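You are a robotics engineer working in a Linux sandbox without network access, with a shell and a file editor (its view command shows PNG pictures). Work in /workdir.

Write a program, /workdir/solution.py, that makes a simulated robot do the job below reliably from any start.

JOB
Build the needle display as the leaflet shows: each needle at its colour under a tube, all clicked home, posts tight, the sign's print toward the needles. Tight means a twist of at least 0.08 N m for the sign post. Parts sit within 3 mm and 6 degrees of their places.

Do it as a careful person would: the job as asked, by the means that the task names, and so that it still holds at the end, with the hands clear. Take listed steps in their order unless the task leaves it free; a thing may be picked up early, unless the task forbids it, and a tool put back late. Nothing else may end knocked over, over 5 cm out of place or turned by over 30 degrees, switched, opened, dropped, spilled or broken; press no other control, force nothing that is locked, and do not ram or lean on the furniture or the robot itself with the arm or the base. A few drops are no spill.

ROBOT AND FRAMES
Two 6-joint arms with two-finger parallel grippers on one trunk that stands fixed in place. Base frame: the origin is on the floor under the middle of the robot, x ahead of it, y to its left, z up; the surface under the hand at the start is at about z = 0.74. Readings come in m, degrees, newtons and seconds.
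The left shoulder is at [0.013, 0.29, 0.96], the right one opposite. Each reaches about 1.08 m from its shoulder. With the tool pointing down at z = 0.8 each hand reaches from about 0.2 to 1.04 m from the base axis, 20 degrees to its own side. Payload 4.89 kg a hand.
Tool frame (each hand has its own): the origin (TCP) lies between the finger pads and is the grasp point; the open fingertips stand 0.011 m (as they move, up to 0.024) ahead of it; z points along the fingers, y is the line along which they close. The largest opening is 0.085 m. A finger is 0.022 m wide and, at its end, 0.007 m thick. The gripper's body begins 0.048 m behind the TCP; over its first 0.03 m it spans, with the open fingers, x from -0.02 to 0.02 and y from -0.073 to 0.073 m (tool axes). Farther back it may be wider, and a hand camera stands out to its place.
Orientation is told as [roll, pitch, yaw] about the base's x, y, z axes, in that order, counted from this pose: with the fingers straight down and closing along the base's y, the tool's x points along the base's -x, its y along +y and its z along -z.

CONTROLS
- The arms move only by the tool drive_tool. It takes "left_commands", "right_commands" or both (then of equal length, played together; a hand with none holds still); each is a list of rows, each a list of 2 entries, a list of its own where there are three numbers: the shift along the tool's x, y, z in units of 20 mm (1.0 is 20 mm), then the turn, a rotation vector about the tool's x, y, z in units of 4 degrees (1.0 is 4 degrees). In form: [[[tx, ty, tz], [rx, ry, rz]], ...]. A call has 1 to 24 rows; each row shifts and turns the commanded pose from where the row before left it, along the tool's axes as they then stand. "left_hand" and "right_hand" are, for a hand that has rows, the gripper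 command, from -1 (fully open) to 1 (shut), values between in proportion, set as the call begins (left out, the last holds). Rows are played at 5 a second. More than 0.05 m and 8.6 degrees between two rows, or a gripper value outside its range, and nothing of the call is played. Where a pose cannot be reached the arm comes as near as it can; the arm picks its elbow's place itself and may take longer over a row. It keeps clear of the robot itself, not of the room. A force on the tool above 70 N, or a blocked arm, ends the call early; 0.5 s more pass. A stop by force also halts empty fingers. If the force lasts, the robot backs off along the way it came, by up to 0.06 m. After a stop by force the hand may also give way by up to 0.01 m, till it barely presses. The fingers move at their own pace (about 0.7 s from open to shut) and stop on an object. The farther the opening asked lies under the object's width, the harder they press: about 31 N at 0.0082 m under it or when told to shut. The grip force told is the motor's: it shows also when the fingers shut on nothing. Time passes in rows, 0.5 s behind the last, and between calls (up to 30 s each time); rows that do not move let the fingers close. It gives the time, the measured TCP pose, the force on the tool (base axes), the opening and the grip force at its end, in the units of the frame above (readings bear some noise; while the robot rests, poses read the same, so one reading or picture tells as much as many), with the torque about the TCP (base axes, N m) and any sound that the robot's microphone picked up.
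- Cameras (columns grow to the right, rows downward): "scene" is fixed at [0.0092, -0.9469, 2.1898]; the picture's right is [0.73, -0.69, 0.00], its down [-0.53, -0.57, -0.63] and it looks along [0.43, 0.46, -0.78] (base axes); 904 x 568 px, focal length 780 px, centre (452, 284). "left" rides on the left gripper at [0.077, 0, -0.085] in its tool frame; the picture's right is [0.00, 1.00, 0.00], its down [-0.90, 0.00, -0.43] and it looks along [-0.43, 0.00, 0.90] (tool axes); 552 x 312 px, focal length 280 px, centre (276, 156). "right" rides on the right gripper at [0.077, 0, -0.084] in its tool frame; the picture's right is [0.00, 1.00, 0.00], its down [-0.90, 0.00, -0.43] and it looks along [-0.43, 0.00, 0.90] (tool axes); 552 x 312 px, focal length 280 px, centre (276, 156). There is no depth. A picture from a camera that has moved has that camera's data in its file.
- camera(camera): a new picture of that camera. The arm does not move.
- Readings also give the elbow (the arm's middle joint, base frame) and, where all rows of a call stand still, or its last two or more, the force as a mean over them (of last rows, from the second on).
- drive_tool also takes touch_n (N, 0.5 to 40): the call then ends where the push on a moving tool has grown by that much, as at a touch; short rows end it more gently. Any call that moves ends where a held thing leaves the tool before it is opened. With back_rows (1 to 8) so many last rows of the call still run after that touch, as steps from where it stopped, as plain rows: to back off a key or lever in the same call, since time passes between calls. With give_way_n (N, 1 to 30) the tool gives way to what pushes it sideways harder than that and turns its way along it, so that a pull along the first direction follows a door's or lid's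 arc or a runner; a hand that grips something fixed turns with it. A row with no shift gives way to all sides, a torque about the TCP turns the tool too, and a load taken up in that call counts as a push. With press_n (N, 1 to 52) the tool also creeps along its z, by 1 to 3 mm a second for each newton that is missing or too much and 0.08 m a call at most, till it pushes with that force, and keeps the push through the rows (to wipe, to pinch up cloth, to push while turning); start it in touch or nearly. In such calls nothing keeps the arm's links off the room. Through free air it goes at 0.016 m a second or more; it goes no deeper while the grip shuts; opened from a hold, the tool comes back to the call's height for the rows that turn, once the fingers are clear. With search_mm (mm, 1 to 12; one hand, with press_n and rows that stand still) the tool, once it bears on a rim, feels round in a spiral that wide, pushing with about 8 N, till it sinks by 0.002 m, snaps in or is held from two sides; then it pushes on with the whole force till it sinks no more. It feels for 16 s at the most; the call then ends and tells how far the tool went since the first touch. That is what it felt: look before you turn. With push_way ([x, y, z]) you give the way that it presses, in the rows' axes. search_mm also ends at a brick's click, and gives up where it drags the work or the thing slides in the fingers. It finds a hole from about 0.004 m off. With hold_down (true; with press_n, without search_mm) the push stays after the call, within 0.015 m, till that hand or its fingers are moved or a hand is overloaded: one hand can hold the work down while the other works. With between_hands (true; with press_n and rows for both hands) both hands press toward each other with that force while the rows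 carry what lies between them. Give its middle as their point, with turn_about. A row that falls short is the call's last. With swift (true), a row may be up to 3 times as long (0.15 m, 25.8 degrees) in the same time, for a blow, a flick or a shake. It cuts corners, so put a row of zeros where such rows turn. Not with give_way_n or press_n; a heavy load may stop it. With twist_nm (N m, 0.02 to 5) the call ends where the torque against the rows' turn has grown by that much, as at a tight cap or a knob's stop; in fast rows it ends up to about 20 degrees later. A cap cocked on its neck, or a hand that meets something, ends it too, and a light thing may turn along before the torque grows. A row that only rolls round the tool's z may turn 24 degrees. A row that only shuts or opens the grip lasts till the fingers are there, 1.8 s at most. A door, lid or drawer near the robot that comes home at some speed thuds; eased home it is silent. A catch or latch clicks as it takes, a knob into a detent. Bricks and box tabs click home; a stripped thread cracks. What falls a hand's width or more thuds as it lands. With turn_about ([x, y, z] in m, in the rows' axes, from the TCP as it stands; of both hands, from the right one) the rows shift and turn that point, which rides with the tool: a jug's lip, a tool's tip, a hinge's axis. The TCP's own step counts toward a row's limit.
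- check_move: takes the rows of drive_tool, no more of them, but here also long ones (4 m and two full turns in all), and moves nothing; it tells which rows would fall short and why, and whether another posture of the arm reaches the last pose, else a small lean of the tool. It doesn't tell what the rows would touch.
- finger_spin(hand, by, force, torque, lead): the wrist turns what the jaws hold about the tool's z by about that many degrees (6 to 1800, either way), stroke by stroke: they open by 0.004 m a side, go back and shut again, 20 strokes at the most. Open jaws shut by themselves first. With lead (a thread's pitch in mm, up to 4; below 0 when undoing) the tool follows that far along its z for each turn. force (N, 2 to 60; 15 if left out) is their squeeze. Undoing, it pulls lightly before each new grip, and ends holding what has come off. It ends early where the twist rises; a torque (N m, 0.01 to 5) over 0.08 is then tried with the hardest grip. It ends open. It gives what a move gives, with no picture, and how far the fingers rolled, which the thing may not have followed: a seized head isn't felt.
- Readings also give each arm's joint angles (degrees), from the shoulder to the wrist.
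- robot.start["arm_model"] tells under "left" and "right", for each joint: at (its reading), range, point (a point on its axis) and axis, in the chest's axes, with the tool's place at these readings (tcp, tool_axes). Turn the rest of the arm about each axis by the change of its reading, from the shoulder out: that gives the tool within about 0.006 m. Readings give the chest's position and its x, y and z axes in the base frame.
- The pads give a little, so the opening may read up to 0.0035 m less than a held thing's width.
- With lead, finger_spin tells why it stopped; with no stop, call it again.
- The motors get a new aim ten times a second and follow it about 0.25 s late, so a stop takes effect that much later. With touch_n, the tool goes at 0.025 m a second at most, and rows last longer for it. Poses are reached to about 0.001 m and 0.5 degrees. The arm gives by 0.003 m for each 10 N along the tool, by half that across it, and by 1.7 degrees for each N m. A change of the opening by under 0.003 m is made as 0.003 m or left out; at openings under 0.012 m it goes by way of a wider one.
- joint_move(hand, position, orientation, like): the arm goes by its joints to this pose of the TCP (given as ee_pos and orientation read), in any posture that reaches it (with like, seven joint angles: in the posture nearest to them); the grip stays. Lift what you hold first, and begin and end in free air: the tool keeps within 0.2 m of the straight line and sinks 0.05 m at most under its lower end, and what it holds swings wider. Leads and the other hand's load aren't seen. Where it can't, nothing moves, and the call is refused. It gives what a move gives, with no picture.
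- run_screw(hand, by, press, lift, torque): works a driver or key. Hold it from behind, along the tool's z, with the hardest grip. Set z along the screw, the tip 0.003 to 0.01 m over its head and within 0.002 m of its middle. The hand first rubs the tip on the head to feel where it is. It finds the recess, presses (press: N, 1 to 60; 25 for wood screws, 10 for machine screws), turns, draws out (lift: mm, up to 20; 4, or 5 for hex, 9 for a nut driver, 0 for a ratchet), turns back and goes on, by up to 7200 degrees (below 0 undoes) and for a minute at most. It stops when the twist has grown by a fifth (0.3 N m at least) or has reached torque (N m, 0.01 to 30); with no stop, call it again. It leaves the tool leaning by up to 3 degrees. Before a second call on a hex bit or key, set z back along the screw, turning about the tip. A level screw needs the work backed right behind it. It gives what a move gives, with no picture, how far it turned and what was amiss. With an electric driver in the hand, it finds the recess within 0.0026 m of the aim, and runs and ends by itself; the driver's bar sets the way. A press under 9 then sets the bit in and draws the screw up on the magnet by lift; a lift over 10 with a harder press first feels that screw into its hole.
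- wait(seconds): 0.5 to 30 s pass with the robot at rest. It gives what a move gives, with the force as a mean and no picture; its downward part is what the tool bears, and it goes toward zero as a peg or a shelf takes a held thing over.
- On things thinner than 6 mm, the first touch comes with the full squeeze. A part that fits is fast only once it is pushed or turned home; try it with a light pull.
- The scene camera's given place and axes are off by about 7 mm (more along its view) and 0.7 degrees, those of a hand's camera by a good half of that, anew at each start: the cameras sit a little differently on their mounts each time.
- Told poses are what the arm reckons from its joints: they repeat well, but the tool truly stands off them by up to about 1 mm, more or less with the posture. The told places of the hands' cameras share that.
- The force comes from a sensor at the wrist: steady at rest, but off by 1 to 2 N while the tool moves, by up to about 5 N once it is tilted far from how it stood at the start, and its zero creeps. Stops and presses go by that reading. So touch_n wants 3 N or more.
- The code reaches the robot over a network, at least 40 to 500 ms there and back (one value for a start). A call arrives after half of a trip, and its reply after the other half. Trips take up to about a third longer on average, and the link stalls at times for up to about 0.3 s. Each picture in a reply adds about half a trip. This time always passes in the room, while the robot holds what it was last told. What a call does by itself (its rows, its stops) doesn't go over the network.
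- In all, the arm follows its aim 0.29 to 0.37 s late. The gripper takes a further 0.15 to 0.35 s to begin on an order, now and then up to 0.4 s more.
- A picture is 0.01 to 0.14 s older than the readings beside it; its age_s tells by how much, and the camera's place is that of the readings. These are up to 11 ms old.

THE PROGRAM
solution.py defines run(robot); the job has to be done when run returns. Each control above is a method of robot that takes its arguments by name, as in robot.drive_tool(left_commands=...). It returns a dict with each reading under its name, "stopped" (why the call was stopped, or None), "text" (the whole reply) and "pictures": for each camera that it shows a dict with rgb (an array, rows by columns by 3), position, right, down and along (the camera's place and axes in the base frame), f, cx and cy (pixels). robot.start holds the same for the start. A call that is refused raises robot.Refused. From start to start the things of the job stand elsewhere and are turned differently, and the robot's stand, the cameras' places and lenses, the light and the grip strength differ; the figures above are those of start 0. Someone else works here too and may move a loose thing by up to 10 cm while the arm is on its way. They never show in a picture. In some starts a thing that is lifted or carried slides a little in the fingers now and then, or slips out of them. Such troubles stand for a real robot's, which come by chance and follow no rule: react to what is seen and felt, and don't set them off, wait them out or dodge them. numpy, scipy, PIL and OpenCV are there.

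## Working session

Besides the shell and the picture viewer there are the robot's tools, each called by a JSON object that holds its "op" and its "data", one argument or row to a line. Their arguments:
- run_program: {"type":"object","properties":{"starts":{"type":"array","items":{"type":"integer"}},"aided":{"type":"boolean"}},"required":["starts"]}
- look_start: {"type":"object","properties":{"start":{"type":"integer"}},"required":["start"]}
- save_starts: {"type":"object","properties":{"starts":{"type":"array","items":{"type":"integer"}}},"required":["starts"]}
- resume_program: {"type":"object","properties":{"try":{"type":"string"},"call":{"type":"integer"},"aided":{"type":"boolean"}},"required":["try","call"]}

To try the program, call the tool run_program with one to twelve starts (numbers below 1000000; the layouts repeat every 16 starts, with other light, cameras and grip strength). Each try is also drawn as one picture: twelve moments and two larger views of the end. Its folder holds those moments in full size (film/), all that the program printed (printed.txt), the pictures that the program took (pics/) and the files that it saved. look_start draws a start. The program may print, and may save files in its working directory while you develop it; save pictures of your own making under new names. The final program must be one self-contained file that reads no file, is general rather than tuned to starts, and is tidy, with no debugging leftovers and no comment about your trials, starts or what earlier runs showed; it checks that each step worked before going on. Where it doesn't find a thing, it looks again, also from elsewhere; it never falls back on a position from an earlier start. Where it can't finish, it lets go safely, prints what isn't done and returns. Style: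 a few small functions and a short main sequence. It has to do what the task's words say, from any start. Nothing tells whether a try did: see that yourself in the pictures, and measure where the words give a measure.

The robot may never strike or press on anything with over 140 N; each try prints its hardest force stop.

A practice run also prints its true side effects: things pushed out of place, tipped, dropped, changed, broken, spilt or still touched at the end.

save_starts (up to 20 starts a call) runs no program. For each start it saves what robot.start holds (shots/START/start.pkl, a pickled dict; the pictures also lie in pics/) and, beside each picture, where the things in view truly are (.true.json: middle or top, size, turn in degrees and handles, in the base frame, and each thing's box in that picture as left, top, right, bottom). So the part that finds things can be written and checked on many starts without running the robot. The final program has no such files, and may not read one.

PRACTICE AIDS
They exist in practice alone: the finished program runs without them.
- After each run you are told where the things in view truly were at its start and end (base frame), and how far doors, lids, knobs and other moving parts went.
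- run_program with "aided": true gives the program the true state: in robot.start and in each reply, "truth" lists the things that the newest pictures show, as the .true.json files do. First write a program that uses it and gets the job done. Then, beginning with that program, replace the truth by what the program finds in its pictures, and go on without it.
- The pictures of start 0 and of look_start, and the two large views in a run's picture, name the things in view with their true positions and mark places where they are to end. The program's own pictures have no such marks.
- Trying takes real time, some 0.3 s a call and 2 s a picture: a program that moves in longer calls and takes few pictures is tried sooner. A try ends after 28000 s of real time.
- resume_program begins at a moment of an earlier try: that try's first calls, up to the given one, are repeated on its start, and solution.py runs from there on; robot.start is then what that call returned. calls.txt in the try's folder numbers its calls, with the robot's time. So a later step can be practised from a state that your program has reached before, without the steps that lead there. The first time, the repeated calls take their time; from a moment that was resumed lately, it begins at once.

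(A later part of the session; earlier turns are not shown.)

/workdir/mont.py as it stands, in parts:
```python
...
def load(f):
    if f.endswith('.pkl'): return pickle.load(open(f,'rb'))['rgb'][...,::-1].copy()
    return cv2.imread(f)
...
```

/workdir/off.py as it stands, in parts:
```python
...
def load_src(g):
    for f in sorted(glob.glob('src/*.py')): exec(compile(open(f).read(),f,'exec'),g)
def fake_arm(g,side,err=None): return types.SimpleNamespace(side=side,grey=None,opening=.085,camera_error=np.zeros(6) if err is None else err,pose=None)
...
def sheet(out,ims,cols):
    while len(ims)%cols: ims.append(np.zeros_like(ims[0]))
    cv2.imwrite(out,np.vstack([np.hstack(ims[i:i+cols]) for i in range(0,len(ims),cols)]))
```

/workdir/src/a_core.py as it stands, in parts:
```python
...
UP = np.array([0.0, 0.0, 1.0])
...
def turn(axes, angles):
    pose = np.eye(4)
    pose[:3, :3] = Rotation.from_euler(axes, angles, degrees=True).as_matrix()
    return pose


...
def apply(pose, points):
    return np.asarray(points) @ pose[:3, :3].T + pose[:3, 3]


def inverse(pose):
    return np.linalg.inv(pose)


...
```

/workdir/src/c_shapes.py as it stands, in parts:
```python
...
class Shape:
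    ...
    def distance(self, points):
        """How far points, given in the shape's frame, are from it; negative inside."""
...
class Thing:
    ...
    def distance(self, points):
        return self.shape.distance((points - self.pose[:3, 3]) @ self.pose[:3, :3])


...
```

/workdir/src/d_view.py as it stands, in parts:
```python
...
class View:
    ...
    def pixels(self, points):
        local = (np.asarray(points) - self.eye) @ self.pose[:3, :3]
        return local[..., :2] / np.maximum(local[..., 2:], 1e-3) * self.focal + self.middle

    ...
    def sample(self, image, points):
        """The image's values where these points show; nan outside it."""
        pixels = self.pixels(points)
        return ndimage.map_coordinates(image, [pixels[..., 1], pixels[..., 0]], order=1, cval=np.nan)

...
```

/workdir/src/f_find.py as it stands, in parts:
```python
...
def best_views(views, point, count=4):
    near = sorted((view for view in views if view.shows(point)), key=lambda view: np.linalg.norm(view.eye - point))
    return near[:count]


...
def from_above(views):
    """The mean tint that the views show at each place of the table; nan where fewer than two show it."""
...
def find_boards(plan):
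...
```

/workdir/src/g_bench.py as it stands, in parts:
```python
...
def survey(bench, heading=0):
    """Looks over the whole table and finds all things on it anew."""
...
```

{"op": "run_program", "data": {
  "starts": [17,18,20,24,25,26,27,29,30,31],
  "aided": true
}}

```text
start 17: the program ran to its end; ended at 136 s after 55 calls; force stops 0; side effects: none; picture: runs/013_start17/film.png
truly, at the start (base frame, m): header sign middle [0.62, -0.054, 0.757], turned 92.0 degrees; white sample needle middle [0.903, 0.409, 0.779], turned -92.0 degrees; pink sample needle middle [0.846, 0.389, 0.779], turned -92.0 degrees; yellow sample needle middle [0.902, 0.364, 0.779], turned -92.0 degrees; green sample needle middle [0.85, 0.479, 0.779], turned -92.0 degrees; blue sample needle middle [0.845, 0.344, 0.779], turned -92.0 degrees; purple sample needle middle [0.848, 0.434, 0.779], turned -92.0 degrees; orange sample needle middle [0.905, 0.454, 0.779], turned -92.0 degrees; cover tube middle [0.695, -0.157, 0.764], turned -112.0 degrees; cover tube middle [0.702, -0.222, 0.789], turned -80.0 degrees; cover tube middle [0.748, -0.322, 0.764], turned 170.0 degrees; cover tube middle [0.754, -0.429, 0.752], turned 158.0 degrees; cover tube middle [0.799, -0.167, 0.759], turned 128.0 degrees; cover tube middle [0.816, -0.218, 0.759], turned 143.0 degrees; cover tube middle [0.793, -0.305, 0.764], turned 164.0 degrees; sign post middle [0.864, -0.171, 0.805], turned -80.0 degrees
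truly, at the end (base frame, m): header sign middle [0.62, -0.054, 0.757], turned 92.0 degrees; white sample needle middle [0.903, 0.409, 0.779], turned -92.0 degrees; pink sample needle middle [0.846, 0.389, 0.779], turned -92.0 degrees; yellow sample needle middle [0.902, 0.364, 0.779], turned -92.0 degrees; green sample needle middle [0.85, 0.479, 0.779], turned -92.0 degrees; blue sample needle middle [0.845, 0.344, 0.779], turned -92.0 degrees; purple sample needle middle [0.848, 0.434, 0.779], turned -92.0 degrees; orange sample needle middle [0.905, 0.454, 0.779], turned -92.0 degrees; cover tube middle [0.695, -0.157, 0.764], turned -112.0 degrees; cover tube middle [0.702, -0.222, 0.789], turned -80.0 degrees; cover tube middle [0.748, -0.322, 0.764], turned 170.0 degrees; cover tube middle [0.754, -0.429, 0.752], turned 158.0 degrees; cover tube middle [0.799, -0.167, 0.759], turned 128.0 degrees; cover tube middle [0.816, -0.218, 0.759], turned 143.0 degrees; cover tube middle [0.793, -0.305, 0.764], turned 164.0 degrees; sign post middle [0.864, -0.171, 0.805], turned -80.0 degrees
[0.71, 0.73, 0.71, 0.7, 0.68, 0.65, 0.56, 0.49, 0.4, 0.37, 0.6, 0.37, 0.3, 0.46, 0.53, 0.43, 0.41]

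start 18: the program ran to its end; ended at 141 s after 55 calls; force stops 0; side effects: none; picture: runs/013_start18/film.png
truly, at the start (base frame, m): header sign middle [0.708, 0.022, 0.757], turned -78.0 degrees; white sample needle middle [0.903, 0.401, 0.779], turned -70.0 degrees; pink sample needle middle [0.859, 0.36, 0.779], turned -70.0 degrees; yellow sample needle middle [0.919, 0.358, 0.779], turned -70.0 degrees; green sample needle middle [0.827, 0.445, 0.779], turned -70.0 degrees; blue sample needle middle [0.874, 0.318, 0.779], turned -70.0 degrees; purple sample needle middle [0.843, 0.402, 0.779], turned -70.0 degrees; orange sample needle middle [0.888, 0.443, 0.779], turned -70.0 degrees; cover tube middle [0.724, -0.164, 0.752], turned 103.0 degrees; cover tube middle [0.721, -0.2, 0.752], turned -61.0 degrees; cover tube middle [0.782, -0.288, 0.789], turned -90.0 degrees; cover tube middle [0.708, -0.319, 0.752], turned -34.0 degrees; cover tube middle [0.836, -0.16, 0.762], turned -14.0 degrees; cover tube middle [0.904, -0.242, 0.761], turned 158.0 degrees; cover tube middle [0.887, -0.289, 0.752], turned 0.0 degrees; sign post middle [0.95, -0.22, 0.805], turned -90.0 degrees
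truly, at the end (base frame, m): header sign middle [0.708, 0.022, 0.757], turned -78.0 degrees; white sample needle middle [0.903, 0.401, 0.779], turned -70.0 degrees; pink sample needle middle [0.859, 0.36, 0.779], turned -70.0 degrees; yellow sample needle middle [0.919, 0.358, 0.779], turned -70.0 degrees; green sample needle middle [0.827, 0.445, 0.779], turned -70.0 degrees; blue sample needle middle [0.874, 0.318, 0.779], turned -70.0 degrees; purple sample needle middle [0.843, 0.402, 0.779], turned -70.0 degrees; orange sample needle middle [0.888, 0.443, 0.779], turned -70.0 degrees; cover tube middle [0.724, -0.164, 0.752], turned 103.0 degrees; cover tube middle [0.721, -0.2, 0.752], turned -61.0 degrees; cover tube middle [0.782, -0.288, 0.789], turned -90.0 degrees; cover tube middle [0.708, -0.319, 0.752], turned -34.0 degrees; cover tube middle [0.836, -0.16, 0.762], turned -14.0 degrees; cover tube middle [0.904, -0.242, 0.761], turned 158.0 degrees; cover tube middle [0.887, -0.289, 0.752], turned 0.0 degrees; sign post middle [0.95, -0.22, 0.805], turned -90.0 degrees
[0.62, 0.64, 0.63, 0.63, 0.61, 0.59, 0.55, 0.4, 0.36, 0.35, 0.5, 0.3, 0.25, 0.38, 0.43, 0.4, 0.36]

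start 20: the program ran to its end; ended at 136 s after 55 calls; force stops 0; side effects: none; picture: runs/013_start20/film.png
truly, at the start (base frame, m): header sign middle [0.67, -0.058, 0.757], turned -103.0 degrees; white sample needle middle [0.807, 0.288, 0.779], turned -55.0 degrees; pink sample needle middle [0.774, 0.238, 0.779], turned -55.0 degrees; yellow sample needle middle [0.833, 0.251, 0.779], turned -55.0 degrees; green sample needle middle [0.723, 0.312, 0.779], turned -55.0 degrees; blue sample needle middle [0.8, 0.201, 0.779], turned -55.0 degrees; purple sample needle middle [0.748, 0.275, 0.779], turned -55.0 degrees; orange sample needle middle [0.782, 0.325, 0.779], turned -55.0 degrees; cover tube middle [0.779, -0.283, 0.752], turned 112.0 degrees; cover tube middle [0.757, -0.385, 0.764], turned -18.0 degrees; cover tube middle [0.726, -0.432, 0.789], turned -96.0 degrees; cover tube middle [0.7, -0.523, 0.752], turned -33.0 degrees; cover tube middle [0.833, -0.346, 0.752], turned 3.0 degrees; cover tube middle [0.828, -0.442, 0.752], turned -16.0 degrees; cover tube middle [0.871, -0.425, 0.752], turned 25.0 degrees; sign post middle [0.924, -0.282, 0.805], turned -73.0 degrees
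truly, at the end (base frame, m): header sign middle [0.67, -0.058, 0.757], turned -103.0 degrees; white sample needle middle [0.807, 0.288, 0.779], turned -55.0 degrees; pink sample needle middle [0.774, 0.238, 0.779], turned -55.0 degrees; yellow sample needle middle [0.833, 0.251, 0.779], turned -55.0 degrees; green sample needle middle [0.723, 0.312, 0.779], turned -55.0 degrees; blue sample needle middle [0.8, 0.201, 0.779], turned -55.0 degrees; purple sample needle middle [0.748, 0.275, 0.779], turned -55.0 degrees; orange sample needle middle [0.782, 0.325, 0.779], turned -55.0 degrees; cover tube middle [0.779, -0.283, 0.752], turned 112.0 degrees; cover tube middle [0.757, -0.385, 0.764], turned -18.0 degrees; cover tube middle [0.726, -0.432, 0.789], turned -96.0 degrees; cover tube middle [0.7, -0.523, 0.752], turned -33.0 degrees; cover tube middle [0.833, -0.346, 0.752], turned 3.0 degrees; cover tube middle [0.828, -0.442, 0.752], turned -16.0 degrees; cover tube middle [0.871, -0.425, 0.752], turned 25.0 degrees; sign post middle [0.924, -0.282, 0.805], turned -73.0 degrees
[0.72, 0.67, 0.65, 0.64, 0.64, 0.62, 0.61, 0.56, 0.44, 0.35, 0.49, 0.36, 0.26, 0.34, 0.47, 0.43, 0.28]

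start 24: the program ran to its end; ended at 129 s after 55 calls; force stops 0; side effects: none; picture: runs/013_start24/film.png
truly, at the start (base frame, m): header sign middle [0.735, -0.01, 0.757], turned 92.0 degrees; white sample needle middle [0.935, 0.283, 0.779], turned -87.0 degrees; pink sample needle middle [0.88, 0.258, 0.779], turned -87.0 degrees; yellow sample needle middle [0.937, 0.238, 0.779], turned -87.0 degrees; green sample needle middle [0.876, 0.348, 0.779], turned -87.0 degrees; blue sample needle middle [0.882, 0.213, 0.779], turned -87.0 degrees; purple sample needle middle [0.878, 0.303, 0.779], turned -87.0 degrees; orange sample needle middle [0.933, 0.328, 0.779], turned -87.0 degrees; cover tube middle [0.737, -0.248, 0.752], turned -49.0 degrees; cover tube middle [0.691, -0.328, 0.752], turned -72.0 degrees; cover tube middle [0.701, -0.447, 0.752], turned 26.0 degrees; cover tube middle [0.746, -0.521, 0.752], turned -58.0 degrees; cover tube middle [0.83, -0.302, 0.764], turned -42.0 degrees; cover tube middle [0.856, -0.367, 0.789], turned -87.0 degrees; cover tube middle [0.87, -0.492, 0.752], turned -105.0 degrees; sign post middle [0.947, -0.275, 0.805], turned -68.0 degrees
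truly, at the end (base frame, m): header sign middle [0.735, -0.01, 0.757], turned 92.0 degrees; white sample needle middle [0.935, 0.283, 0.779], turned -87.0 degrees; pink sample needle middle [0.88, 0.258, 0.779], turned -87.0 degrees; yellow sample needle middle [0.937, 0.238, 0.779], turned -87.0 degrees; green sample needle middle [0.876, 0.348, 0.779], turned -87.0 degrees; blue sample needle middle [0.882, 0.213, 0.779], turned -87.0 degrees; purple sample needle middle [0.878, 0.303, 0.779], turned -87.0 degrees; orange sample needle middle [0.933, 0.328, 0.779], turned -87.0 degrees; cover tube middle [0.737, -0.248, 0.752], turned -49.0 degrees; cover tube middle [0.691, -0.328, 0.752], turned -72.0 degrees; cover tube middle [0.701, -0.447, 0.752], turned 26.0 degrees; cover tube middle [0.746, -0.521, 0.752], turned -58.0 degrees; cover tube middle [0.83, -0.302, 0.764], turned -42.0 degrees; cover tube middle [0.856, -0.367, 0.789], turned -87.0 degrees; cover tube middle [0.87, -0.492, 0.752], turned -105.0 degrees; sign post middle [0.947, -0.275, 0.805], turned -68.0 degrees
[0.66, 0.68, 0.68, 0.65, 0.64, 0.64, 0.61, 0.56, 0.5, 0.44, 0.55, 0.37, 0.27, 0.36, 0.47, 0.45, 0.35]

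start 25: the program ran to its end; ended at 134 s after 55 calls; force stops 0; side effects: none; picture: runs/013_start25/film.png
truly, at the start (base frame, m): header sign middle [0.642, 0.091, 0.757], turned 85.0 degrees; white sample needle middle [0.768, 0.383, 0.779], turned -95.0 degrees; pink sample needle middle [0.71, 0.365, 0.779], turned -95.0 degrees; yellow sample needle middle [0.764, 0.338, 0.779], turned -95.0 degrees; green sample needle middle [0.718, 0.455, 0.779], turned -95.0 degrees; blue sample needle middle [0.707, 0.32, 0.779], turned -95.0 degrees; purple sample needle middle [0.714, 0.41, 0.779], turned -95.0 degrees; orange sample needle middle [0.772, 0.427, 0.779], turned -95.0 degrees; cover tube middle [0.72, -0.119, 0.752], turned -84.0 degrees; cover tube middle [0.756, -0.293, 0.789], turned -60.0 degrees; cover tube middle [0.778, -0.332, 0.789], turned -60.0 degrees; cover tube middle [0.668, -0.307, 0.752], turned 79.0 degrees; cover tube middle [0.817, -0.168, 0.752], turned 4.0 degrees; cover tube middle [0.872, -0.261, 0.76], turned 108.0 degrees; cover tube middle [0.824, -0.357, 0.764], turned 8.0 degrees; sign post middle [0.89, -0.189, 0.805], turned -60.0 degrees
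truly, at the end (base frame, m): header sign middle [0.642, 0.091, 0.757], turned 85.0 degrees; white sample needle middle [0.768, 0.383, 0.779], turned -95.0 degrees; pink sample needle middle [0.71, 0.365, 0.779], turned -95.0 degrees; yellow sample needle middle [0.764, 0.338, 0.779], turned -95.0 degrees; green sample needle middle [0.718, 0.455, 0.779], turned -95.0 degrees; blue sample needle middle [0.707, 0.32, 0.779], turned -95.0 degrees; purple sample needle middle [0.714, 0.41, 0.779], turned -95.0 degrees; orange sample needle middle [0.772, 0.427, 0.779], turned -95.0 degrees; cover tube middle [0.72, -0.119, 0.752], turned -84.0 degrees; cover tube middle [0.756, -0.293, 0.789], turned -60.0 degrees; cover tube middle [0.778, -0.332, 0.789], turned -60.0 degrees; cover tube middle [0.668, -0.307, 0.752], turned 79.0 degrees; cover tube middle [0.817, -0.168, 0.752], turned 4.0 degrees; cover tube middle [0.872, -0.261, 0.76], turned 108.0 degrees; cover tube middle [0.824, -0.357, 0.764], turned 8.0 degrees; sign post middle [0.89, -0.189, 0.805], turned -60.0 degrees
[0.67, 0.71, 0.66, 0.63, 0.62, 0.6, 0.6, 0.54, 0.47, 0.41, 0.54, 0.43, 0.37, 0.5, 0.5, 0.47, 0.38]

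start 26: the program ran to its end; ended at 138 s after 56 calls; force stops 0; side effects: none; picture: runs/013_start26/film.png
truly, at the start (base frame, m): header sign middle [0.703, -0.005, 0.757], turned -90.0 degrees; white sample needle middle [0.851, 0.227, 0.779], turned -87.0 degrees; pink sample needle middle [0.796, 0.202, 0.779], turned -87.0 degrees; yellow sample needle middle [0.853, 0.182, 0.779], turned -87.0 degrees; green sample needle middle [0.792, 0.292, 0.779], turned -87.0 degrees; blue sample needle middle [0.798, 0.157, 0.779], turned -87.0 degrees; purple sample needle middle [0.794, 0.247, 0.779], turned -87.0 degrees; orange sample needle middle [0.849, 0.272, 0.779], turned -87.0 degrees; cover tube middle [0.658, -0.31, 0.752], turned 31.0 degrees; cover tube middle [0.68, -0.375, 0.752], turned 177.0 degrees; cover tube middle [0.675, -0.471, 0.752], turned 159.0 degrees; cover tube middle [0.733, -0.553, 0.752], turned 177.0 degrees; cover tube middle [0.793, -0.331, 0.764], turned -83.0 degrees; cover tube middle [0.788, -0.415, 0.789], turned -90.0 degrees; cover tube middle [0.804, -0.488, 0.764], turned 121.0 degrees; sign post middle [0.931, -0.365, 0.805], turned -112.0 degrees
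truly, at the end (base frame, m): header sign middle [0.703, -0.005, 0.757], turned -90.0 degrees; white sample needle middle [0.851, 0.227, 0.779], turned -87.0 degrees; pink sample needle middle [0.796, 0.202, 0.779], turned -87.0 degrees; yellow sample needle middle [0.853, 0.182, 0.779], turned -87.0 degrees; green sample needle middle [0.792, 0.292, 0.779], turned -87.0 degrees; blue sample needle middle [0.798, 0.157, 0.779], turned -87.0 degrees; purple sample needle middle [0.794, 0.247, 0.779], turned -87.0 degrees; orange sample needle middle [0.849, 0.272, 0.779], turned -87.0 degrees; cover tube middle [0.658, -0.31, 0.752], turned 31.0 degrees; cover tube middle [0.68, -0.375, 0.752], turned 177.0 degrees; cover tube middle [0.675, -0.471, 0.752], turned 159.0 degrees; cover tube middle [0.733, -0.553, 0.752], turned 177.0 degrees; cover tube middle [0.793, -0.331, 0.764], turned -83.0 degrees; cover tube middle [0.788, -0.415, 0.789], turned -90.0 degrees; cover tube middle [0.804, -0.488, 0.764], turned 121.0 degrees; sign post middle [0.931, -0.365, 0.805], turned -112.0 degrees
[0.65, 0.64, 0.64, 0.63, 0.63, 0.61, 0.61, 0.33, 0.42, 0.32, 0.56, 0.35, 0.29, 0.36, 0.51, 0.43, 0.44]

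start 27: the program ran to its end; ended at 151 s after 55 calls; force stops 0; side effects: none; picture: runs/013_start27/film.png
truly, at the start (base frame, m): header sign middle [0.666, 0.026, 0.757], turned -82.0 degrees; white sample needle middle [0.764, 0.311, 0.779], turned -125.0 degrees; pink sample needle middle [0.705, 0.325, 0.779], turned -125.0 degrees; yellow sample needle middle [0.738, 0.274, 0.779], turned -125.0 degrees; green sample needle middle [0.757, 0.398, 0.779], turned -125.0 degrees; blue sample needle middle [0.679, 0.288, 0.779], turned -125.0 degrees; purple sample needle middle [0.731, 0.362, 0.779], turned -125.0 degrees; orange sample needle middle [0.79, 0.348, 0.779], turned -125.0 degrees; cover tube middle [0.806, -0.197, 0.752], turned 42.0 degrees; cover tube middle [0.669, -0.249, 0.752], turned -90.0 degrees; cover tube middle [0.636, -0.348, 0.752], turned -100.0 degrees; cover tube middle [0.738, -0.414, 0.764], turned -1.0 degrees; cover tube middle [0.814, -0.301, 0.789], turned -91.0 degrees; cover tube middle [0.813, -0.346, 0.789], turned -91.0 degrees; cover tube middle [0.813, -0.449, 0.761], turned -54.0 degrees; sign post middle [0.995, -0.288, 0.805], turned -68.0 degrees
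truly, at the end (base frame, m): header sign middle [0.666, 0.026, 0.757], turned -82.0 degrees; white sample needle middle [0.764, 0.311, 0.779], turned -125.0 degrees; pink sample needle middle [0.705, 0.325, 0.779], turned -125.0 degrees; yellow sample needle middle [0.738, 0.274, 0.779], turned -125.0 degrees; green sample needle middle [0.757, 0.398, 0.779], turned -125.0 degrees; blue sample needle middle [0.679, 0.288, 0.779], turned -125.0 degrees; purple sample needle middle [0.731, 0.362, 0.779], turned -125.0 degrees; orange sample needle middle [0.79, 0.348, 0.779], turned -125.0 degrees; cover tube middle [0.806, -0.197, 0.752], turned 42.0 degrees; cover tube middle [0.669, -0.249, 0.752], turned -90.0 degrees; cover tube middle [0.636, -0.348, 0.752], turned -100.0 degrees; cover tube middle [0.738, -0.414, 0.764], turned -1.0 degrees; cover tube middle [0.814, -0.301, 0.789], turned -91.0 degrees; cover tube middle [0.813, -0.346, 0.789], turned -91.0 degrees; cover tube middle [0.813, -0.449, 0.761], turned -54.0 degrees; sign post middle [0.995, -0.288, 0.805], turned -68.0 degrees
[0.73, 0.65, 0.61, 0.6, 0.58, 0.56, 0.55, 0.51, 0.35, 0.3, 0.51, 0.38, 0.31, 0.41, 0.47, 0.43, 0.37]

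start 29: the program ran to its end; ended at 130 s after 56 calls; force stops 0; side effects: none; picture: runs/013_start29/film.png
truly, at the start (base frame, m): header sign middle [0.665, 0.033, 0.757], turned -76.0 degrees; white sample needle middle [0.867, 0.371, 0.779], turned -85.0 degrees; pink sample needle middle [0.813, 0.344, 0.779], turned -85.0 degrees; yellow sample needle middle [0.871, 0.326, 0.779], turned -85.0 degrees; green sample needle middle [0.805, 0.434, 0.779], turned -85.0 degrees; blue sample needle middle [0.817, 0.299, 0.779], turned -85.0 degrees; purple sample needle middle [0.809, 0.389, 0.779], turned -85.0 degrees; orange sample needle middle [0.863, 0.416, 0.779], turned -85.0 degrees; cover tube middle [0.627, -0.214, 0.752], turned 125.0 degrees; cover tube middle [0.619, -0.274, 0.752], turned 71.0 degrees; cover tube middle [0.677, -0.298, 0.752], turned -97.0 degrees; cover tube middle [0.711, -0.464, 0.752], turned 140.0 degrees; cover tube middle [0.832, -0.331, 0.789], turned -91.0 degrees; cover tube middle [0.831, -0.376, 0.789], turned -91.0 degrees; cover tube middle [0.83, -0.448, 0.764], turned 82.0 degrees; sign post middle [0.924, -0.303, 0.805], turned -60.0 degrees
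truly, at the end (base frame, m): header sign middle [0.665, 0.033, 0.757], turned -76.0 degrees; white sample needle middle [0.867, 0.371, 0.779], turned -85.0 degrees; pink sample needle middle [0.813, 0.344, 0.779], turned -85.0 degrees; yellow sample needle middle [0.871, 0.326, 0.779], turned -85.0 degrees; green sample needle middle [0.805, 0.434, 0.779], turned -85.0 degrees; blue sample needle middle [0.817, 0.299, 0.779], turned -85.0 degrees; purple sample needle middle [0.809, 0.389, 0.779], turned -85.0 degrees; orange sample needle middle [0.863, 0.416, 0.779], turned -85.0 degrees; cover tube middle [0.627, -0.214, 0.752], turned 125.0 degrees; cover tube middle [0.619, -0.274, 0.752], turned 71.0 degrees; cover tube middle [0.677, -0.298, 0.752], turned -97.0 degrees; cover tube middle [0.711, -0.464, 0.752], turned 140.0 degrees; cover tube middle [0.832, -0.331, 0.789], turned -91.0 degrees; cover tube middle [0.831, -0.376, 0.789], turned -91.0 degrees; cover tube middle [0.83, -0.448, 0.764], turned 82.0 degrees; sign post middle [0.924, -0.303, 0.805], turned -60.0 degrees
[0.63, 0.7, 0.7, 0.7, 0.66, 0.64, 0.61, 0.55, 0.45, 0.3, 0.52, 0.33, 0.33, 0.43, 0.45, 0.41, 0.38]

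start 30: the program ran to its end; ended at 131 s after 56 calls; force stops 0; side effects: none; picture: runs/013_start30/film.png
truly, at the start (base frame, m): header sign middle [0.697, 0.004, 0.757], turned -113.0 degrees; white sample needle middle [0.773, 0.337, 0.779], turned -74.0 degrees; pink sample needle middle [0.725, 0.3, 0.779], turned -74.0 degrees; yellow sample needle middle [0.785, 0.293, 0.779], turned -74.0 degrees; green sample needle middle [0.701, 0.387, 0.779], turned -74.0 degrees; blue sample needle middle [0.737, 0.257, 0.779], turned -74.0 degrees; purple sample needle middle [0.713, 0.343, 0.779], turned -74.0 degrees; orange sample needle middle [0.761, 0.38, 0.779], turned -74.0 degrees; cover tube middle [0.709, -0.206, 0.752], turned 117.0 degrees; cover tube middle [0.689, -0.287, 0.752], turned -93.0 degrees; cover tube middle [0.732, -0.337, 0.789], turned -90.0 degrees; cover tube middle [0.694, -0.374, 0.752], turned 93.0 degrees; cover tube middle [0.776, -0.237, 0.764], turned 165.0 degrees; cover tube middle [0.836, -0.288, 0.752], turned 88.0 degrees; cover tube middle [0.854, -0.385, 0.752], turned 169.0 degrees; sign post middle [0.994, -0.254, 0.805], turned -58.0 degrees
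truly, at the end (base frame, m): header sign middle [0.697, 0.004, 0.757], turned -113.0 degrees; white sample needle middle [0.773, 0.337, 0.779], turned -74.0 degrees; pink sample needle middle [0.725, 0.3, 0.779], turned -74.0 degrees; yellow sample needle middle [0.785, 0.293, 0.779], turned -74.0 degrees; green sample needle middle [0.701, 0.387, 0.779], turned -74.0 degrees; blue sample needle middle [0.737, 0.257, 0.779], turned -74.0 degrees; purple sample needle middle [0.713, 0.343, 0.779], turned -74.0 degrees; orange sample needle middle [0.761, 0.38, 0.779], turned -74.0 degrees; cover tube middle [0.709, -0.206, 0.752], turned 117.0 degrees; cover tube middle [0.689, -0.287, 0.752], turned -93.0 degrees; cover tube middle [0.732, -0.337, 0.789], turned -90.0 degrees; cover tube middle [0.694, -0.374, 0.752], turned 93.0 degrees; cover tube middle [0.776, -0.237, 0.764], turned 165.0 degrees; cover tube middle [0.836, -0.288, 0.752], turned 88.0 degrees; cover tube middle [0.854, -0.385, 0.752], turned 169.0 degrees; sign post middle [0.994, -0.254, 0.805], turned -58.0 degrees
[0.66, 0.66, 0.64, 0.61, 0.59, 0.59, 0.53, 0.24, 0.31, 0.26, 0.55, 0.4, 0.24, 0.41, 0.49, 0.44, 0.39]

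start 31: the program ran to its end; ended at 127 s after 55 calls; force stops 0; side effects: none; picture: runs/013_start31/film.png
truly, at the start (base frame, m): header sign middle [0.673, -0.02, 0.757], turned 104.0 degrees; white sample needle middle [0.815, 0.282, 0.779], turned -91.0 degrees; pink sample needle middle [0.759, 0.261, 0.779], turned -91.0 degrees; yellow sample needle middle [0.814, 0.237, 0.779], turned -91.0 degrees; green sample needle middle [0.76, 0.351, 0.779], turned -91.0 degrees; blue sample needle middle [0.758, 0.216, 0.779], turned -91.0 degrees; purple sample needle middle [0.759, 0.306, 0.779], turned -91.0 degrees; orange sample needle middle [0.816, 0.327, 0.779], turned -91.0 degrees; cover tube middle [0.765, -0.196, 0.752], turned 55.0 degrees; cover tube middle [0.621, -0.366, 0.752], turned -115.0 degrees; cover tube middle [0.652, -0.422, 0.752], turned -87.0 degrees; cover tube middle [0.704, -0.487, 0.752], turned 15.0 degrees; cover tube middle [0.788, -0.32, 0.789], turned -90.0 degrees; cover tube middle [0.788, -0.365, 0.789], turned -90.0 degrees; cover tube middle [0.79, -0.439, 0.764], turned 54.0 degrees; sign post middle [0.992, -0.254, 0.805], turned -104.0 degrees
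truly, at the end (base frame, m): header sign middle [0.673, -0.02, 0.757], turned 104.0 degrees; yellow sample needle middle [0.814, 0.237, 0.779], turned -91.0 degrees; blue sample needle middle [0.758, 0.216, 0.779], turned -91.0 degrees; cover tube middle [0.765, -0.196, 0.752], turned 55.0 degrees; cover tube middle [0.621, -0.366, 0.752], turned -115.0 degrees; cover tube middle [0.652, -0.422, 0.752], turned -87.0 degrees; cover tube middle [0.704, -0.487, 0.752], turned 15.0 degrees; cover tube middle [0.788, -0.32, 0.789], turned -90.0 degrees; cover tube middle [0.788, -0.365, 0.789], turned -90.0 degrees; cover tube middle [0.79, -0.439, 0.764], turned 54.0 degrees; sign post middle [0.992, -0.254, 0.805], turned -104.0 degrees; sign post middle [0.978, -0.312, 0.805], turned -104.0 degrees
[0.76, 0.65, 0.62, 0.62, 0.6, 0.59, 0.58, 0.38, 0.38, 0.35, 0.49, 0.35, 0.26, 0.41, 0.45, 0.42, 0.38]
```

```bash
cd /workdir; mkdir -p ns; ln -sfn ../runs/012_start0 ns/0; for d in runs/013_start*; do ln -sfn ../$d ns/${d##*start}; done
cat >> off.py <<'E'
def survey_views(g,s):
    d=pickle.load(open(f'ns/{s}/survey.pkl','rb')); arms={k:fake_arm(g,k,e) for k,e in d['err'].items()}; V=[]
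    for e in d['log'][:d['n']]:
        a=arms[e['side']]; a.pose=e['pose']; a.opening=e['opening']; V.append(g['View'](e['picture'],a))
    T=list(d['truth'])
    for e in d['log']:
        for t in e['truth'] or []:
            if not any(t['name']==u['name'] and np.linalg.norm(np.subtract(t['centre'],u['centre']))<.004 for u in T): T.append(t)
    return V,T
E
python3 - <<'E'
from off import *
G=globals(); load_src(G)
ims=[]
for s in (0,27,30,26):
    V,T=survey_views(G,s); p=[t for t in T if 'sign post' in t['name']]; print(s,len(p)); c=np.array(p[0]['centre'])
    for v in best_views(V,c,6):
        u=np.int32(v.pixels(c)); im=np.pad(np.clip(v.rgb*170,0,255).astype(np.uint8)[...,::-1],((80,80),(80,80),(0,0)))
        ims.append(cv2.resize(im[u[1]:u[1]+160,u[0]:u[0]+160],None,fx=1.6,fy=1.6,interpolation=cv2.INTER_CUBIC))
    while len(ims)%6: ims.append(ims[0]*0)
sheet('view/p.png',ims,6)
E
```

```text
0 2
27 1
30 1
26 1
```

View /workdir/view/p.png

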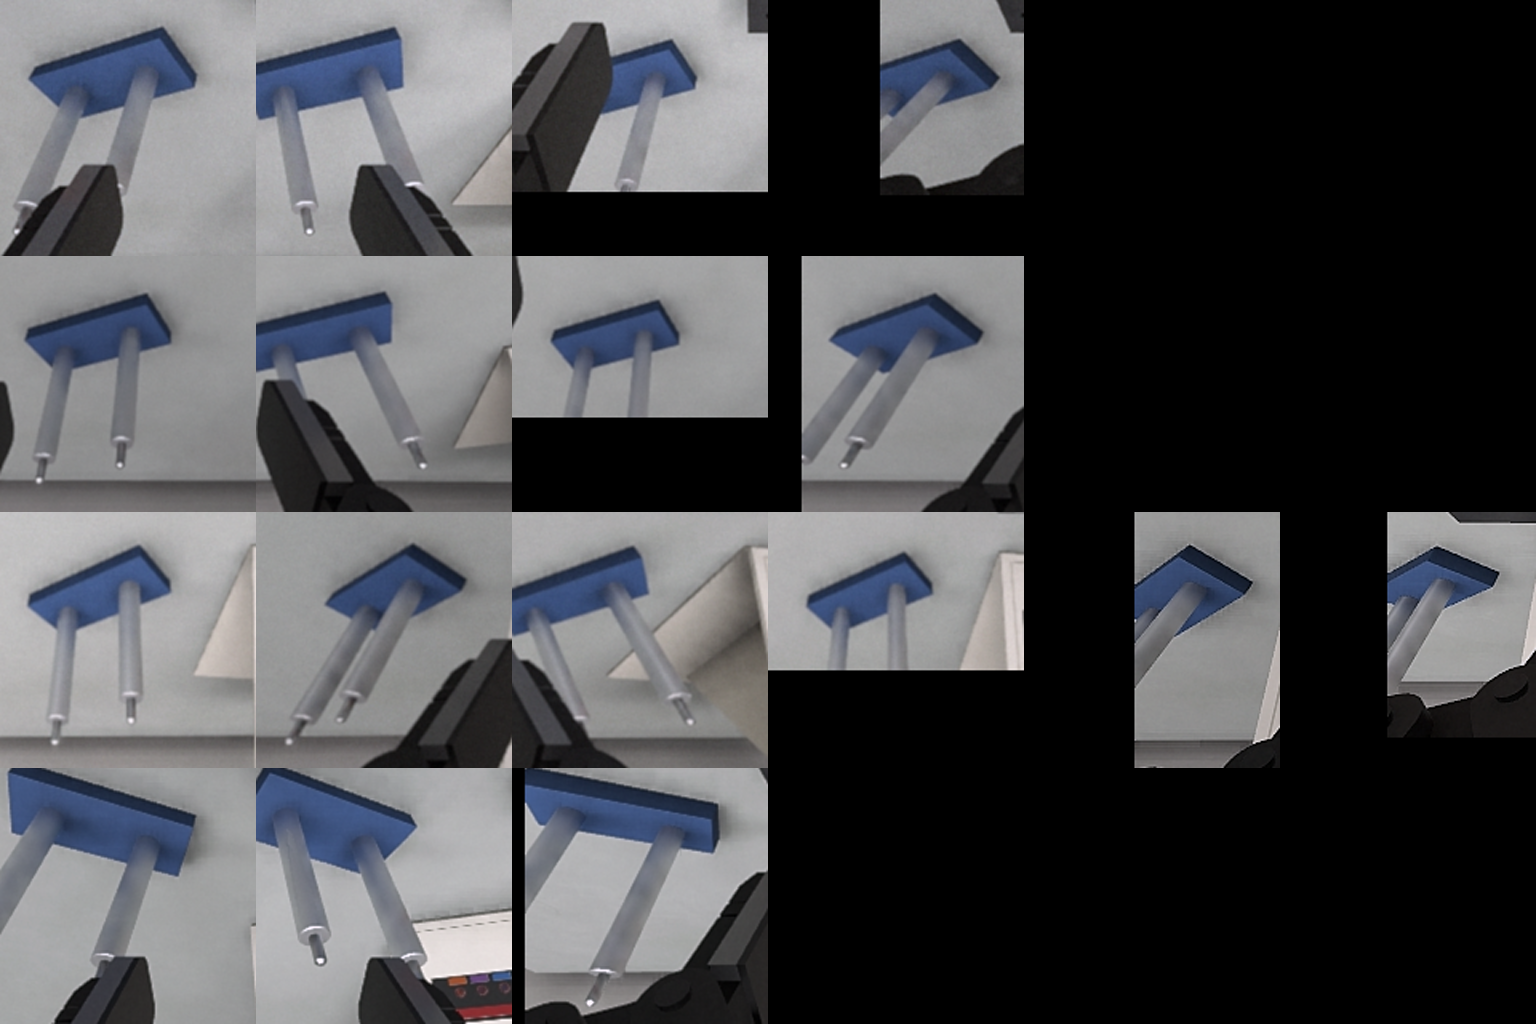

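```bash
cd /workdir; python3 - <<'E'
from off import *
G=globals(); load_src(G)
for s in (0,17,18,20,24,25,26,27,29,30,31):
    V,T=survey_views(G,s); plan=from_above(V); B=[b for b in find_boards(plan) if b.kind=='board']
    p=[t for t in T if 'sign post' in t['name']][0]; c=np.array(p['centre'])
    P=c+np.linspace(-.03,.03,12)[:,None]*UP
    t=np.nanmedian(np.concatenate([np.stack([v.sample(v.tint[...,k],P) for k in range(3)],1) for v in best_views(V,c)]),0)
    o=[]
    for b in B:
        h=np.array(b.shape.pieces[0][3:]); M=b.pose@turn('z',90*(h[1]>h[0])); loc=[np.round(1000*apply(inverse(M),u['centre'])[:2]).astype(int).tolist() for u in T if b.distance(np.array(u['centre'][:2]+[.745]))<0 and u['tilt']<5 and u['centre'][2]>.77]
        o.append((np.round(np.sort(h)*2000).astype(int).tolist(),str(loc).replace(' ','')))
    print(s,np.round(t,2),*o)
E
```

```text
0 [-0.01  0.05 -0.21] ([100, 185], '[]') ([107, 184], '[[2,-32],[-20,24],[-43,-32],[70,24],[-65,24],[25,24],[47,-33]]') ([59, 122], '[[24,-4],[-36,-4]]')
17 [ 0.    0.08 -0.43] ([104, 186], '[[20,27]]') ([105, 183], '[[1,-30],[-21,26],[-44,-31],[69,26],[-66,26],[24,26],[46,-30]]') ([57, 117], '[[28,-3]]')
18 [-0.    0.06 -0.28] ([103, 182], '[[-24,24]]') ([105, 186], '[[2,-31],[-21,24],[-44,-31],[69,25],[-66,25],[24,25],[47,-32]]') ([57, 112], '[[29,-4]]')
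20 [-0.02  0.06 -0.3 ] ([106, 185], '[[-1,-31],[-23,25],[-46,-31],[67,24],[-68,25],[22,25],[44,-32]]') ([104, 184], '[[-25,27]]') ([59, 122], '[[26,-2]]')
24 [-0.02  0.08 -0.37] ([104, 186], '[[-3,-31]]') ([105, 187], '[[3,-31],[-20,25],[-42,-31],[70,25],[-65,25],[25,25],[48,-31]]') ([58, 119], '[[27,-3]]')
25 [-0.01  0.06 -0.4 ] ([104, 189], '[[4,-29],[-19,27],[-41,-29],[71,27],[-64,26],[26,27],[48,-30]]') ([104, 186], '[[18,26],[-27,26]]') ([57, 94], '[[14,-2]]')
26 [-0.03  0.07 -0.34] ([103, 183], '[[-4,-29]]') ([106, 185], '[[1,-32],[-22,24],[-44,-32],[69,24],[-67,24],[24,24],[46,-32]]') ([61, 115], '[[31,-2]]')
27 [-0.01  0.04 -0.26] ([104, 188], '[[4,-30],[-18,27],[-41,-29],[71,26],[-64,27],[27,27],[49,-30]]') ([102, 188], '[[43,-30],[-2,-29]]') ([60, 123], '[[27,-3]]')
29 [-0.02  0.07 -0.28] ([105, 185], '[[42,-30],[-3,-29]]') ([106, 187], '[[2,-32],[-19,24],[-43,-32],[71,23],[-65,24],[26,24],[48,-33]]') ([58, 123], '[[29,-1]]')
30 [-0.01  0.04 -0.2 ] ([105, 187], '[[1,-31],[-21,25],[-44,-31],[69,25],[-66,25],[23,25],[46,-31]]') ([103, 183], '[[-23,24]]') ([59, 121], '[[25,-4]]')
31 [-0.02  0.05 -0.27] ([103, 185], '[[40,-32],[-5,-32]]') ([105, 187], '[[1,-30],[-20,26],[-44,-29],[70,25],[-65,27],[25,26],[46,-31]]') ([64, 115], '[[28,-5]]')
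```

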